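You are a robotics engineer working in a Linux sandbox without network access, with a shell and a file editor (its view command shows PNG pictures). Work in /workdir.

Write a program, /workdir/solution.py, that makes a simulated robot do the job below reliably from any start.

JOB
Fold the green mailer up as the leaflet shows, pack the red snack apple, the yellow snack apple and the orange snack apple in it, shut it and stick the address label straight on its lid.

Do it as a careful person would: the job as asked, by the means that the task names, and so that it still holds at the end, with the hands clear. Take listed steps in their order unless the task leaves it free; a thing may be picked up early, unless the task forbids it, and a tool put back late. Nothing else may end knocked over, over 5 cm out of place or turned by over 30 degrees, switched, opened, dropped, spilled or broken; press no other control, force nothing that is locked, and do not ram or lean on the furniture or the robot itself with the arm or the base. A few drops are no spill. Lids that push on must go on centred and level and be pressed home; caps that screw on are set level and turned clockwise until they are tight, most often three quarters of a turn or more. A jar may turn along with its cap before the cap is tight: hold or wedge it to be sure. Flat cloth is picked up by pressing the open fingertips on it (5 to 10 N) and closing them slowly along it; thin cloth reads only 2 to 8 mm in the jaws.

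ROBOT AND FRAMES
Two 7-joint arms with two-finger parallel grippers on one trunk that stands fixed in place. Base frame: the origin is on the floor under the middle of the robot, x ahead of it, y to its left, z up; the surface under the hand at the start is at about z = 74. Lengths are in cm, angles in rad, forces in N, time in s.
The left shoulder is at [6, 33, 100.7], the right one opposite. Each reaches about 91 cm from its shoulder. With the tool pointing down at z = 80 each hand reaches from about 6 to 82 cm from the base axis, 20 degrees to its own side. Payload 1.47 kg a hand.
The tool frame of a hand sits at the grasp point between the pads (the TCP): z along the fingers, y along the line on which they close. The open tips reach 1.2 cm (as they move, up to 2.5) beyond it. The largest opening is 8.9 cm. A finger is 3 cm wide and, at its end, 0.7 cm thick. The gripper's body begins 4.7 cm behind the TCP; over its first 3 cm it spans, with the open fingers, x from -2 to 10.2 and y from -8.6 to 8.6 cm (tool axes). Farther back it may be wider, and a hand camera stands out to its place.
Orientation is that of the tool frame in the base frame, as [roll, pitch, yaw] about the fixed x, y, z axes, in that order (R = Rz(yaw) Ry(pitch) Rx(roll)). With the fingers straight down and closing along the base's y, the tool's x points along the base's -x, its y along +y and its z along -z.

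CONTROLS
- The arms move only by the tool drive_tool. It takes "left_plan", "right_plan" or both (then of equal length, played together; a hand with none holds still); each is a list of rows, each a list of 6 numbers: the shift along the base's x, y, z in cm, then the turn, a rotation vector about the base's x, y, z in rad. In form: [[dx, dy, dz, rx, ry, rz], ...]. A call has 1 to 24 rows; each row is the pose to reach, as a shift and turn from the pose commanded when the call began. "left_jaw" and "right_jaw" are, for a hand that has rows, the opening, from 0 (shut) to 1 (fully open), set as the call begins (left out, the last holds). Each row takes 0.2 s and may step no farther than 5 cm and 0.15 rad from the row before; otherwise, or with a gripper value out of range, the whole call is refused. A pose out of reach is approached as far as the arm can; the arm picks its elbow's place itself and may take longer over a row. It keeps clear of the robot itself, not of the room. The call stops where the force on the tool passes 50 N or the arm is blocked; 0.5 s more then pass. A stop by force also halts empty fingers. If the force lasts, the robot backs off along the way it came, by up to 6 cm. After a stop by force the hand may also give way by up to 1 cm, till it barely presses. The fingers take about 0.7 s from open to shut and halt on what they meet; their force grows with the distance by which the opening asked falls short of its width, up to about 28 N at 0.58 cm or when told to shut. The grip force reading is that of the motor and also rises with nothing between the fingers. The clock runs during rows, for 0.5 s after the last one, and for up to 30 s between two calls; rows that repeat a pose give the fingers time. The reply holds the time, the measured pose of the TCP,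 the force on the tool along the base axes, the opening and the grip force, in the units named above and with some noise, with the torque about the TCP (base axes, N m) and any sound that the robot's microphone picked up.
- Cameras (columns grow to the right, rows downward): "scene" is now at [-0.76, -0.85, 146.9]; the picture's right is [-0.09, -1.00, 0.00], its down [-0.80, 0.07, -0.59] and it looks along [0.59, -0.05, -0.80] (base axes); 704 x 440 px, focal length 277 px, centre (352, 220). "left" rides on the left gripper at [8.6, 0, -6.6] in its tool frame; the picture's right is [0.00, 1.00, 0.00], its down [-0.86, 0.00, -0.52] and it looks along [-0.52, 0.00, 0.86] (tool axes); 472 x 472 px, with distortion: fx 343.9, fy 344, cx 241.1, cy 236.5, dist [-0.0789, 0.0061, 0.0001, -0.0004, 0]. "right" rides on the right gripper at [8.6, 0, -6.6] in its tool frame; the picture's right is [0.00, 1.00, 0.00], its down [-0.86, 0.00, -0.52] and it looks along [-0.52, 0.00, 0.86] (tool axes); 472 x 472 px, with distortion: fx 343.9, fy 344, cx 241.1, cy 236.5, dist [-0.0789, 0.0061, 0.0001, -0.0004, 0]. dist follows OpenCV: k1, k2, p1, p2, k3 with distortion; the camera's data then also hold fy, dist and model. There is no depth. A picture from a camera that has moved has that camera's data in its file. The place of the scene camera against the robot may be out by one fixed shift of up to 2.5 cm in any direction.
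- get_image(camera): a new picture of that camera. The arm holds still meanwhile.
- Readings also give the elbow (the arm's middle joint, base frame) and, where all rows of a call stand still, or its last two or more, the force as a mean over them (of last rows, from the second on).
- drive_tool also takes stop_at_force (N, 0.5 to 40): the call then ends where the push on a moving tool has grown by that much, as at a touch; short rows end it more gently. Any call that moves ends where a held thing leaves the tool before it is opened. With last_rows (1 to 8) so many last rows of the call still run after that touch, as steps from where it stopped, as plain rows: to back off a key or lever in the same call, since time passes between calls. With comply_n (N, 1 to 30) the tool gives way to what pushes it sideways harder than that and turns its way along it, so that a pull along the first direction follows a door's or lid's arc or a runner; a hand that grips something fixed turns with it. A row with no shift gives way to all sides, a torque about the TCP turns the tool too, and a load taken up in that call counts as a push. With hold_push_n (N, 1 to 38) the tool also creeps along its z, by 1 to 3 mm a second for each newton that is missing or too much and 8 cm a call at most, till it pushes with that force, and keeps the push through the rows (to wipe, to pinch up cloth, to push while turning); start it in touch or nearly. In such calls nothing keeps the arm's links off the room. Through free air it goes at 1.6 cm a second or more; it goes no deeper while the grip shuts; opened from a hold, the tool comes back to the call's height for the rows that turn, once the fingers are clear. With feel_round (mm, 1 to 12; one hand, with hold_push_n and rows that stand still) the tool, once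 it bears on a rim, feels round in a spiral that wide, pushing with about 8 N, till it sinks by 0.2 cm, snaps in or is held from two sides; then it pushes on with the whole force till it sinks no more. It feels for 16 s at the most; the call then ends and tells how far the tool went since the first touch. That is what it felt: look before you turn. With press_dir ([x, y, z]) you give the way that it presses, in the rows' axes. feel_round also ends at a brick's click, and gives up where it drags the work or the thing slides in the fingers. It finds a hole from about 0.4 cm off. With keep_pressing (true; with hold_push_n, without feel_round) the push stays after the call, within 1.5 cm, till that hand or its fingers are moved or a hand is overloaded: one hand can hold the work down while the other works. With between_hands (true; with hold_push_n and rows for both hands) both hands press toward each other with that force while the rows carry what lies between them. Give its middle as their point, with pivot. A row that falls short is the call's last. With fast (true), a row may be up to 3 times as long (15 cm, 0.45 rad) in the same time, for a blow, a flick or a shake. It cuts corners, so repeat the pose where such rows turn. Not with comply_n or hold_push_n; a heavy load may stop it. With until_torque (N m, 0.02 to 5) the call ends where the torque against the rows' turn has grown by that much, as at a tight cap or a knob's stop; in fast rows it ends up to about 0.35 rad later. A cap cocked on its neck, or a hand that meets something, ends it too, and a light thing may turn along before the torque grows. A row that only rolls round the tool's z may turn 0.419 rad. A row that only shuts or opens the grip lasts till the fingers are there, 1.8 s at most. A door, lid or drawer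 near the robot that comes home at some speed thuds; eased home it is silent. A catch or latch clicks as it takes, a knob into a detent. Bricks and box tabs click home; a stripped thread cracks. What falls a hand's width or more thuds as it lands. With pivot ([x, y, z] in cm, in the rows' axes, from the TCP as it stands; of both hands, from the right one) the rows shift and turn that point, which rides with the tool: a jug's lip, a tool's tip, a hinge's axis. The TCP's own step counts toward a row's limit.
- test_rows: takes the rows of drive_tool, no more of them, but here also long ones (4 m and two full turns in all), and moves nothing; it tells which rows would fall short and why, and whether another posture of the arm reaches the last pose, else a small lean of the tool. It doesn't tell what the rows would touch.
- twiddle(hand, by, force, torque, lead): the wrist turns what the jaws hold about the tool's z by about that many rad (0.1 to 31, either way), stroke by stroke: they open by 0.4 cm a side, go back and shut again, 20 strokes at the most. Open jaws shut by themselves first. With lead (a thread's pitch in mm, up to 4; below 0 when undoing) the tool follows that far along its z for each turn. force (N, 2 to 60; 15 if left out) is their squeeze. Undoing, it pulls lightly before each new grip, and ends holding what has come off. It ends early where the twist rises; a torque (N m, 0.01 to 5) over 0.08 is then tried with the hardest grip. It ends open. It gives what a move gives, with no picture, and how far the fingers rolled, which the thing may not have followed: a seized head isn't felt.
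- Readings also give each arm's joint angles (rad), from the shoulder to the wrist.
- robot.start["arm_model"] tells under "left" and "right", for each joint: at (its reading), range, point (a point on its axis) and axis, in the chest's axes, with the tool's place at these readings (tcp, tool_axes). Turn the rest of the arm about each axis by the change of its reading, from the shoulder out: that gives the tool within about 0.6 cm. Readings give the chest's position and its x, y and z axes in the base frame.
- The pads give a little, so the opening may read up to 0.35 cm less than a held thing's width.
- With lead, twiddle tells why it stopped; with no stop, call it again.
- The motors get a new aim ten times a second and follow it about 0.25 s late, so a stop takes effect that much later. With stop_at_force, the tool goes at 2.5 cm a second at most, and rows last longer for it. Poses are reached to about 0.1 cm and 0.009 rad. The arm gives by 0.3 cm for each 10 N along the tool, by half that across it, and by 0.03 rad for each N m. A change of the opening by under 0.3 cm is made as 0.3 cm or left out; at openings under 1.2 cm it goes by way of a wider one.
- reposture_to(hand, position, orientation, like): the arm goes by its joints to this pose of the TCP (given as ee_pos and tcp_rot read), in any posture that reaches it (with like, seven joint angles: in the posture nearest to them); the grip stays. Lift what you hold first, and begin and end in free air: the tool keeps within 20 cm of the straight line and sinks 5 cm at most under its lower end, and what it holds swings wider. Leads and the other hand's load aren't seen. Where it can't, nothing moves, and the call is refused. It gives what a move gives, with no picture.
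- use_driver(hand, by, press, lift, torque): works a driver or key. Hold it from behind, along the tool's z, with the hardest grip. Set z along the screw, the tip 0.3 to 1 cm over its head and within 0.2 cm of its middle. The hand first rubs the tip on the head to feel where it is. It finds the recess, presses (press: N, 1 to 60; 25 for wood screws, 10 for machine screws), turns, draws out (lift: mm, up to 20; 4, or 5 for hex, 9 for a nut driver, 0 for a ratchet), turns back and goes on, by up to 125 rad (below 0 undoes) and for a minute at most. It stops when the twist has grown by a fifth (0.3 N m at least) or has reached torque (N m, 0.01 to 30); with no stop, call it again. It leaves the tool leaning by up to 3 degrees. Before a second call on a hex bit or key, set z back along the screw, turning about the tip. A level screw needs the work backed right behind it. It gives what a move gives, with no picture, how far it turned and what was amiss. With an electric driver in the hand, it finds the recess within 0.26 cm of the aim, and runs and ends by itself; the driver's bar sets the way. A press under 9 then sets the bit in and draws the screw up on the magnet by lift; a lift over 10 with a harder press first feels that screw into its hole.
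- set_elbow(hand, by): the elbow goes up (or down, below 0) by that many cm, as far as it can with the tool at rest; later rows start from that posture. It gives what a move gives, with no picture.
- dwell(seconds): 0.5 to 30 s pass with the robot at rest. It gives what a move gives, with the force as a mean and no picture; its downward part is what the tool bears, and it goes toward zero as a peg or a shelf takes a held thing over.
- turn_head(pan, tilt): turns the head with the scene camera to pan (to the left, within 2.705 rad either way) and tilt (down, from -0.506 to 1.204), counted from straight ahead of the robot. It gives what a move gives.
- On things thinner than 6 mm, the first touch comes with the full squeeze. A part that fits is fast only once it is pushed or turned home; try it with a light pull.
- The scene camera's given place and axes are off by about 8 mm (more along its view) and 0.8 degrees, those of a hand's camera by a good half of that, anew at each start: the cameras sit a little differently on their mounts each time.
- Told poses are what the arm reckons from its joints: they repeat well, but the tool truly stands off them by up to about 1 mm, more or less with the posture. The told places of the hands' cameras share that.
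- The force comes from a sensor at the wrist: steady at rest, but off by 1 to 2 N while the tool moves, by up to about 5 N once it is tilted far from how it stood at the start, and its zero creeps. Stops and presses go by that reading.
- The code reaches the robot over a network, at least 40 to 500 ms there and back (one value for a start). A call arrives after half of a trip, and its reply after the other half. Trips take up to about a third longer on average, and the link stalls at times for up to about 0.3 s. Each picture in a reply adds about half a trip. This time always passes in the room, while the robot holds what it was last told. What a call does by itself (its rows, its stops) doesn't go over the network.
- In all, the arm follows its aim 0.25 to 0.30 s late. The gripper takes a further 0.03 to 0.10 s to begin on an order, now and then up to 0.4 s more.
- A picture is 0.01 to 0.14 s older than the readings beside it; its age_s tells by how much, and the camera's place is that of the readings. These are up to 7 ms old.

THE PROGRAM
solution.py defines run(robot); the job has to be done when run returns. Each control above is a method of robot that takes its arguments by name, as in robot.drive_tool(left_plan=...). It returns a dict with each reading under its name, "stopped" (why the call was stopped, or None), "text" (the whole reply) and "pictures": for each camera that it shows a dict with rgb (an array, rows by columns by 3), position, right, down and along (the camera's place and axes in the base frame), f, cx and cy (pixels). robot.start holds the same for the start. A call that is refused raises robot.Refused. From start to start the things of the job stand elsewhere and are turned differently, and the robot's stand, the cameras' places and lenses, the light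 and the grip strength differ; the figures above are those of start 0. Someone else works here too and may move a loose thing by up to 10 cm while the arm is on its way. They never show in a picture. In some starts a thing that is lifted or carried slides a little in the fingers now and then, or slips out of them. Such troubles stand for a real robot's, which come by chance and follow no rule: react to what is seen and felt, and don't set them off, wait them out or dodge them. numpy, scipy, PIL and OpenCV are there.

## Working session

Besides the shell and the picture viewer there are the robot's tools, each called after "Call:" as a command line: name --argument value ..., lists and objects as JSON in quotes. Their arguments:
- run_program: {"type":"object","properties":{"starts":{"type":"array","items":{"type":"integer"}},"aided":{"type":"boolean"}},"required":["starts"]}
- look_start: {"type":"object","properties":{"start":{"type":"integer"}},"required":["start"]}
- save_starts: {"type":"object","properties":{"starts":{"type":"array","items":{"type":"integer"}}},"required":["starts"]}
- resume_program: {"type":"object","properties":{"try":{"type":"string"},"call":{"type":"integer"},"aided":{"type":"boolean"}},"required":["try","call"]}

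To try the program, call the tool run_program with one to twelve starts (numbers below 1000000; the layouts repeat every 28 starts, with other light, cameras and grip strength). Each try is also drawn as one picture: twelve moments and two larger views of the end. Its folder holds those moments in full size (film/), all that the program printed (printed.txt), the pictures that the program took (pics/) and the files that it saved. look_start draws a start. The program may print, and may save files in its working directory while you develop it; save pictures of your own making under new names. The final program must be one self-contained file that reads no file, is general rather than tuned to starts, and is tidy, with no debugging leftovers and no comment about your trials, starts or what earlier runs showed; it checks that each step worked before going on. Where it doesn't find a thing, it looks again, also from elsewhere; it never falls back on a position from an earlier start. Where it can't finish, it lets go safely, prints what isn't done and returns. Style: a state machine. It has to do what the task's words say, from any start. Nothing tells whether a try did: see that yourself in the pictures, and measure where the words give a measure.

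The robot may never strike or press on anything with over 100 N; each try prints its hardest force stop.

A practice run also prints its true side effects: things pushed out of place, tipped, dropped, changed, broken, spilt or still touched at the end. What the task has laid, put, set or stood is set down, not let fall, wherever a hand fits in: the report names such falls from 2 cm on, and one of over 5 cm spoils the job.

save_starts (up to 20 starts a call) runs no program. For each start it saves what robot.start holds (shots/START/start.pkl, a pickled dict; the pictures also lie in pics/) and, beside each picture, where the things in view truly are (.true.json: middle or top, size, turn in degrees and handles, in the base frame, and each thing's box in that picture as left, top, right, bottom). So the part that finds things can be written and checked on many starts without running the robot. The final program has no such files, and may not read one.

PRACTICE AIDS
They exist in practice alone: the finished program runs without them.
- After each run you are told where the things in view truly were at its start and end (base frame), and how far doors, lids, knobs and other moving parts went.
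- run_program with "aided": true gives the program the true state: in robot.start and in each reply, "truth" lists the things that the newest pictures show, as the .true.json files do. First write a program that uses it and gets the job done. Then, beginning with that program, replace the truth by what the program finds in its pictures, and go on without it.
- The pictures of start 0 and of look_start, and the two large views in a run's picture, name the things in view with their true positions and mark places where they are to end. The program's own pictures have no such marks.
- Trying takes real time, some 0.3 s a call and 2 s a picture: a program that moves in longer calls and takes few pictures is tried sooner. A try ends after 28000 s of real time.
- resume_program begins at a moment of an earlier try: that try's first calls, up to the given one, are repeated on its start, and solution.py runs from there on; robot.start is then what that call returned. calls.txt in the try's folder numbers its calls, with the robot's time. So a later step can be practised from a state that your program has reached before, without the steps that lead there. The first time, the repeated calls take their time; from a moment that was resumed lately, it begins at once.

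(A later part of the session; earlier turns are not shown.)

```bash
cd /workdir; ls runs | tail -20; ls runs/066_start158; ls runs/066_start158/film
```

```text
060_start75
060_start79
060_start80
061_start65
062_start102
063_start102
064_start102
065_start102
066_start140
066_start142
066_start143
066_start148
066_start149
066_start150
066_start154
066_start155
066_start158
066_start161
066_start164
066_start166
calls.txt
film
film.png
pics
printed.txt
solution.py
00_0s.png
01_348s.png
02_615s.png
03_764s.png
04_912s.png
05_962s.png
06_1058s.png
07_1130s.png
08_1160s.png
09_1220s.png
10_1252s.png
11_1331s.png
```

View /workdir/runs/066_start158/film.png

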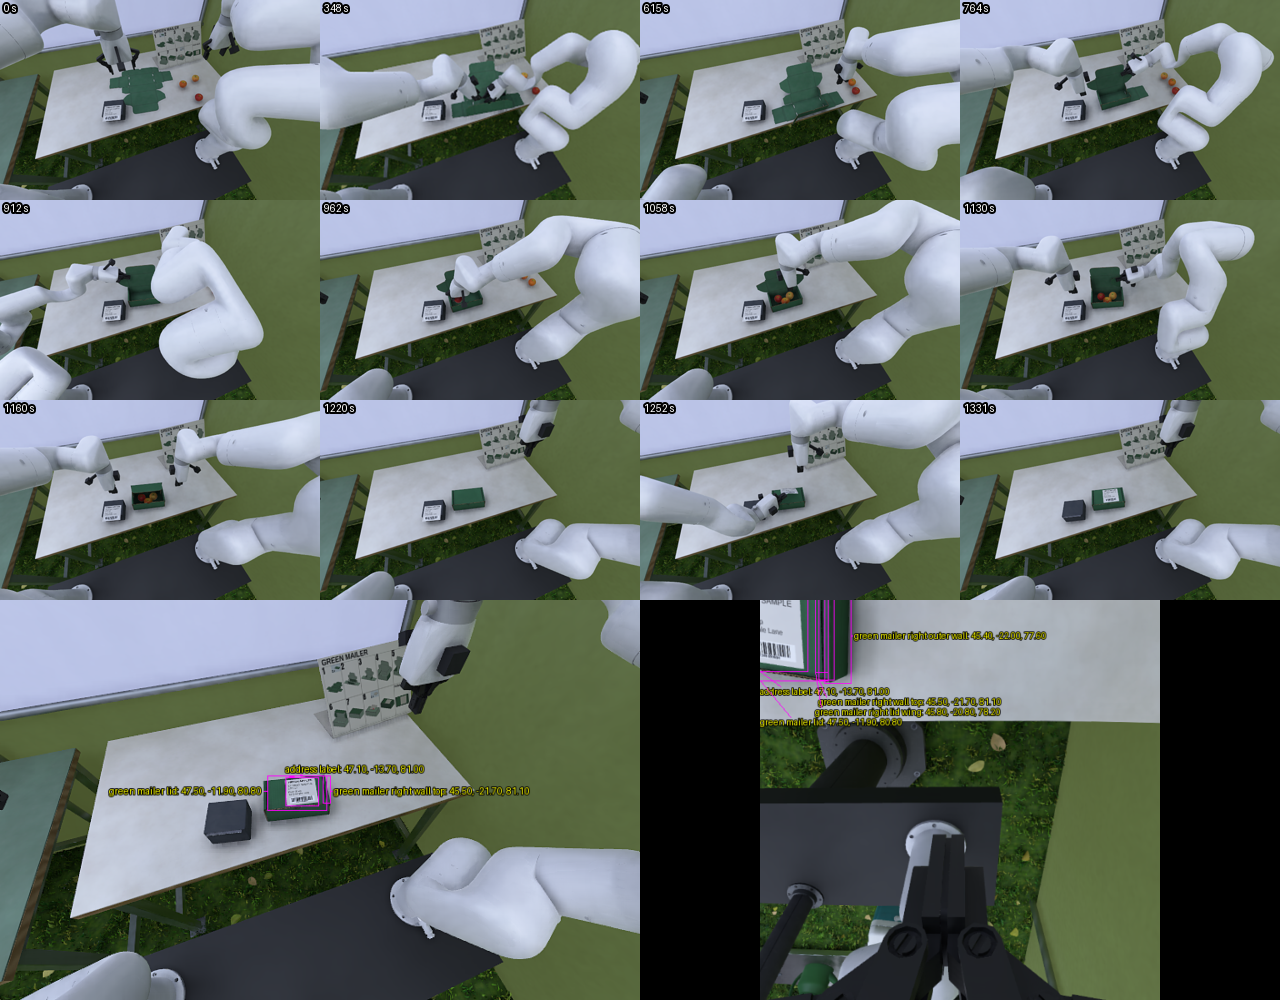

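```bash
cd /workdir; cmp solution.py runs/066_start158/solution.py && echo same; cat runs/066_start158/printed.txt; ls runs/066_start158/pics | wc -l; ls runs/066_start158/pics | tail; head -30 runs/066_start158/calls.txt
```

```text
same
slide: stopped in row 8 (right hand): the force on the tool passed its limit at 50 N (the readings are from after the stop); the commanded pose is now the measured one
front wall: stopped in row 7 (right hand): the force on the tool passed its limit at 50 N (the readings are from after the stop); the commanded pose is now the measured one
front wall: stopped in row 7 (right hand): the force on the tool passed its limit at 50 N (the readings are from after the stop); the commanded pose is now the measured one
front wall: stopped in row 7 (right hand): the force on the tool passed its limit at 50 N (the readings are from after the stop); the commanded pose is now the measured one
The mailer is folded, packed, shut and labelled.
388
713_right.json
713_right.png
736_scene.json
736_scene.png
737_right.json
737_right.png
768_scene.json
768_scene.png
769_right.json
769_right.png
1 3.4 s reposture_to
2 7.2 s reposture_to
3 7.3 s get_image
4 12.8 s drive_tool
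5 12.9 s get_image
6 18.9 s drive_tool
7 21.4 s drive_tool
8 21.6 s get_image
9 24.9 s drive_tool
10 29.5 s drive_tool
11 29.6 s get_image
12 33.3 s drive_tool
13 33.5 s get_image
14 37.3 s drive_tool
15 37.4 s get_image
16 40.4 s drive_tool
17 41.1 s get_image
18 64.9 s get_image
19 70.0 s get_image
20 73.3 s drive_tool
21 73.4 s get_image
22 74.6 s drive_tool
23 77.7 s drive_tool
24 79.5 s drive_tool
25 81.2 s drive_tool
26 82.4 s drive_tool
27 83.7 s drive_tool
28 86.2 s drive_tool
29 87.5 s drive_tool
30 88.8 s drive_tool
```

```bash
cd /workdir; cat dev/mont.py; for s in 158 149 142 155 148 161 166 143 150 154 140 164; do echo $s $(ls runs/066_start$s/pics/*.png | tail -8 | xargs -n1 basename | tr '\n' ' '); done
```

```text
import sys
from PIL import Image,ImageDraw
# mont.py out cols scale files...
out,cols,sc=sys.argv[1],int(sys.argv[2]),float(sys.argv[3])
fs=sys.argv[4:]
ims=[Image.open(f).convert('RGB') for f in fs]
ims=[i.resize((int(i.width*sc),int(i.height*sc)),Image.LANCZOS) for i in ims]
w=max(i.width for i in ims);h=max(i.height for i in ims)
W=Image.new('RGB',(w*cols,h*((len(ims)+cols-1)//cols)))
for k,i in enumerate(ims):
    ImageDraw.Draw(i).text((3,3),fs[k].split('/')[-1],fill=(255,255,0))
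    W.paste(i,(w*(k%cols),h*(k//cols)))
W.save(out)
158 709_right.png 711_right.png 712_scene.png 713_right.png 736_scene.png 737_right.png 768_scene.png 769_right.png
149 545_right.png 547_right.png 548_scene.png 549_right.png 572_scene.png 573_right.png 604_scene.png 605_right.png
142 537_right.png 539_right.png 540_scene.png 541_right.png 564_scene.png 565_right.png 596_scene.png 597_right.png
155 569_right.png 571_right.png 572_scene.png 573_right.png 596_scene.png 597_right.png 628_scene.png 629_right.png
148 549_right.png 551_right.png 552_scene.png 553_right.png 577_scene.png 578_right.png 609_scene.png 610_right.png
161 540_right.png 542_right.png 543_scene.png 544_right.png 566_scene.png 567_right.png 598_scene.png 599_right.png
166 596_right.png 598_right.png 599_scene.png 600_right.png 623_scene.png 624_right.png 655_scene.png 656_right.png
143 533_right.png 535_right.png 536_scene.png 537_right.png 561_scene.png 562_right.png 593_scene.png 594_right.png
150 555_right.png 557_right.png 558_scene.png 559_right.png 583_scene.png 584_right.png 615_scene.png 616_right.png
154 531_right.png 533_right.png 534_scene.png 535_right.png 560_scene.png 561_right.png 592_scene.png 593_right.png
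140 534_right.png 536_right.png 537_scene.png 538_right.png 562_scene.png 563_right.png 594_scene.png 595_right.png
164 537_right.png 539_right.png 540_scene.png 541_right.png 566_scene.png 567_right.png 598_scene.png 599_right.png
```

```bash
cd /workdir; cat > dev/ends.py <<'EOF'
import sys,glob
from PIL import Image,ImageDraw
# ends.py out runs... : last right-hand picture of each run
out=sys.argv[1]; runs=sys.argv[2:]
S=330
cols=4
W=Image.new('RGB',(S*cols,S*((len(runs)+cols-1)//cols)))
for k,r in enumerate(runs):
    f=sorted(glob.glob(r+'/pics/*_right.png'))[-1]
    im=Image.open(f).convert('RGB').resize((S,S),Image.LANCZOS)
    ImageDraw.Draw(im).text((3,3),r.split('/')[-1],fill=(255,0,0))
    W.paste(im,(S*(k%cols),S*(k//cols)))
W.save(out)
EOF
python3 dev/ends.py dev/m.png runs/066_start*
```

```text
(no output)
```

View /workdir/dev/m.png

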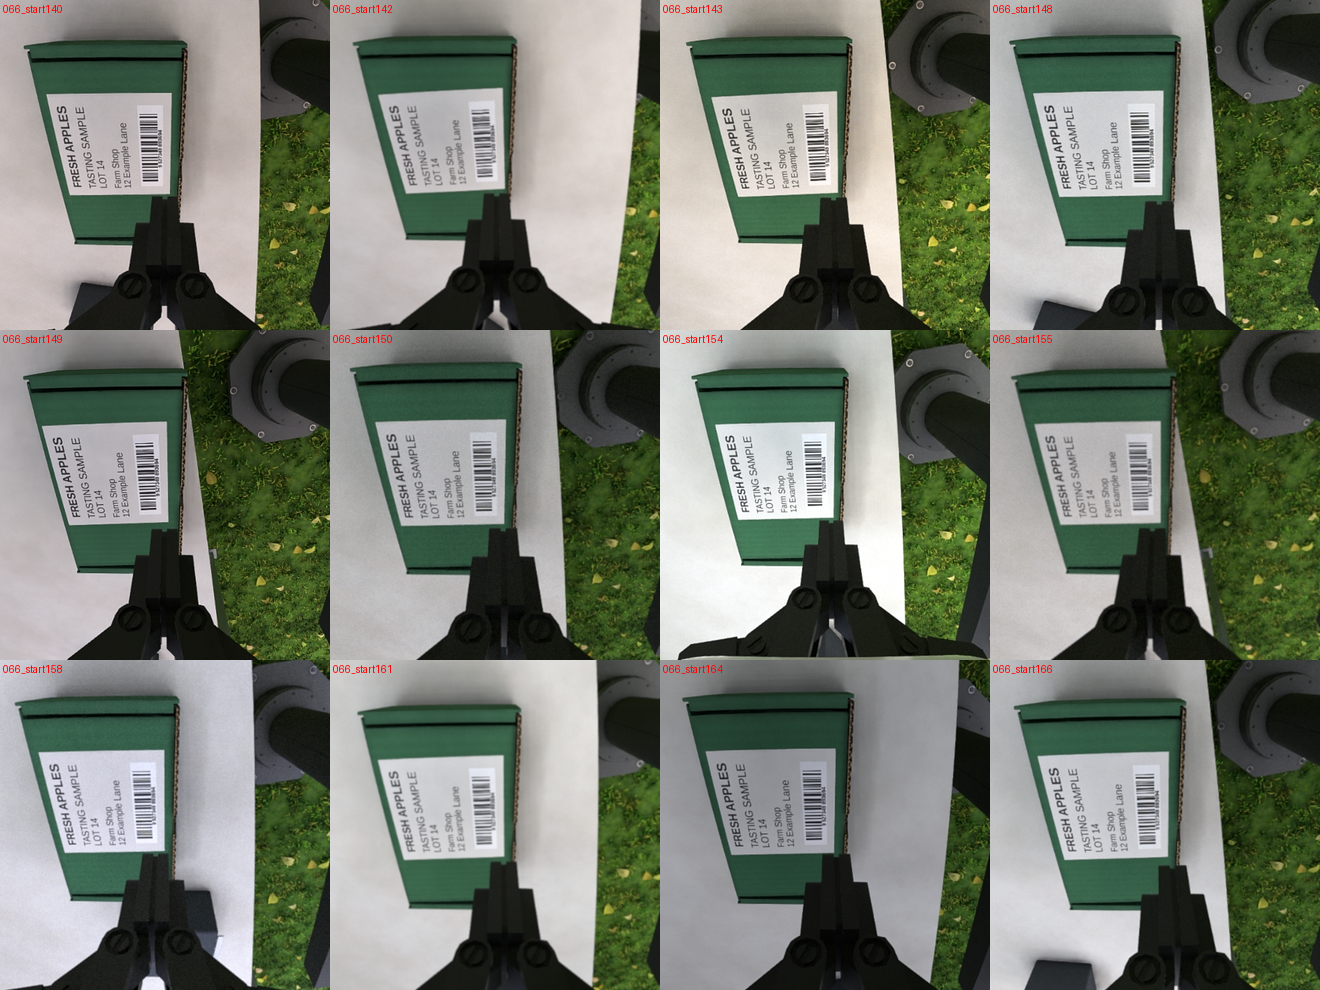

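```bash
cd /workdir; cat dev/labs.py; grep -n "def " src/e_job.py | head -100
```

```text
import sys, re, math
for d in sys.argv[1:]:
    L = [l for l in open(d + '/log.txt') if l.startswith('LABEL')]
    if not L: print(d, 'no label'); continue
    m = re.search(r'truth \((.*?)\) \((.*?)\)', L[-1])
    if not m: print(d, L[-1][:120]); continue
    l, b = (eval(g) for g in m.groups()); c, s = math.cos(math.radians(b[3])), math.sin(math.radians(b[3])); dx, dy = l[0] - b[0], l[1] - b[1]
    print(d[5:], f'X {dx*c+dy*s:.2f} Y {-dx*s+dy*c:.2f} z {l[2]} yaw {(l[3]-b[3]+180)%360-180:.0f} tilt {l[4]} n', L[-1].split()[2], '| held', re.search(r'\{.*\}', L[-2])[0].replace("'", ''))
10:    def __init__(self, robot):
28:    def run(self, state='survey'):
49:    def clearance(self, arm, points):
58:    def stand_aside(self, *arms):
71:    def untwist(self, arm):
81:    def look(self, hand, *loose):
86:    def approach(self, poise, arms, *loose):
95:    def angle(self, hinge):
98:    def expect(self, hinge, low, high, back_to=None):
103:    def careful(self):
106:    def back_off(self):
129:    def put_label_back(self):
141:    def hold(self, arm, station):
158:    def bring_in_reach(self, arm, station):
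169:    def let_go(self):
183:    def ready(self, stage, *loose):
197:    def inside(self, apple):
200:    def loose_apples(self, view):
204:    def find_apples(self):
220:    def check_table(self, stage):
234:    def reachable(self, arm, poses):
240:    def grip_for(self, apple, tool, off):
245:    def pick(self, choice, tool, off=0.0):
274:    def check_load(self):
281:    def park(self, stage):
293:    def clear_way(self, stage):
302:    def survey(self):
331:    def slide(self):
347:    def back_wall(self):
361:    def front_wall(self):
387:    def ears(self, hand):
396:    def curl(self, hand):
399:    def stand_front_wall(self, hand):
407:    def flap(self, hand):
422:    def latch(self, hand):
446:    def place(self):
455:    def pack(self):
476:    def wing(self, hand, box):
483:    def right_wing(self):
486:    def hold_wing(self):
499:    def left_wing(self):
502:    def tuck(self):
509:    def crease(self):
522:    def shut(self):
538:    def fit_label(self, label, views):
544:    def peel(self):
562:    def hanging_label(self, spot):
575:    def stick(self):
589:    def smooth(self):
607:def run(robot):
```

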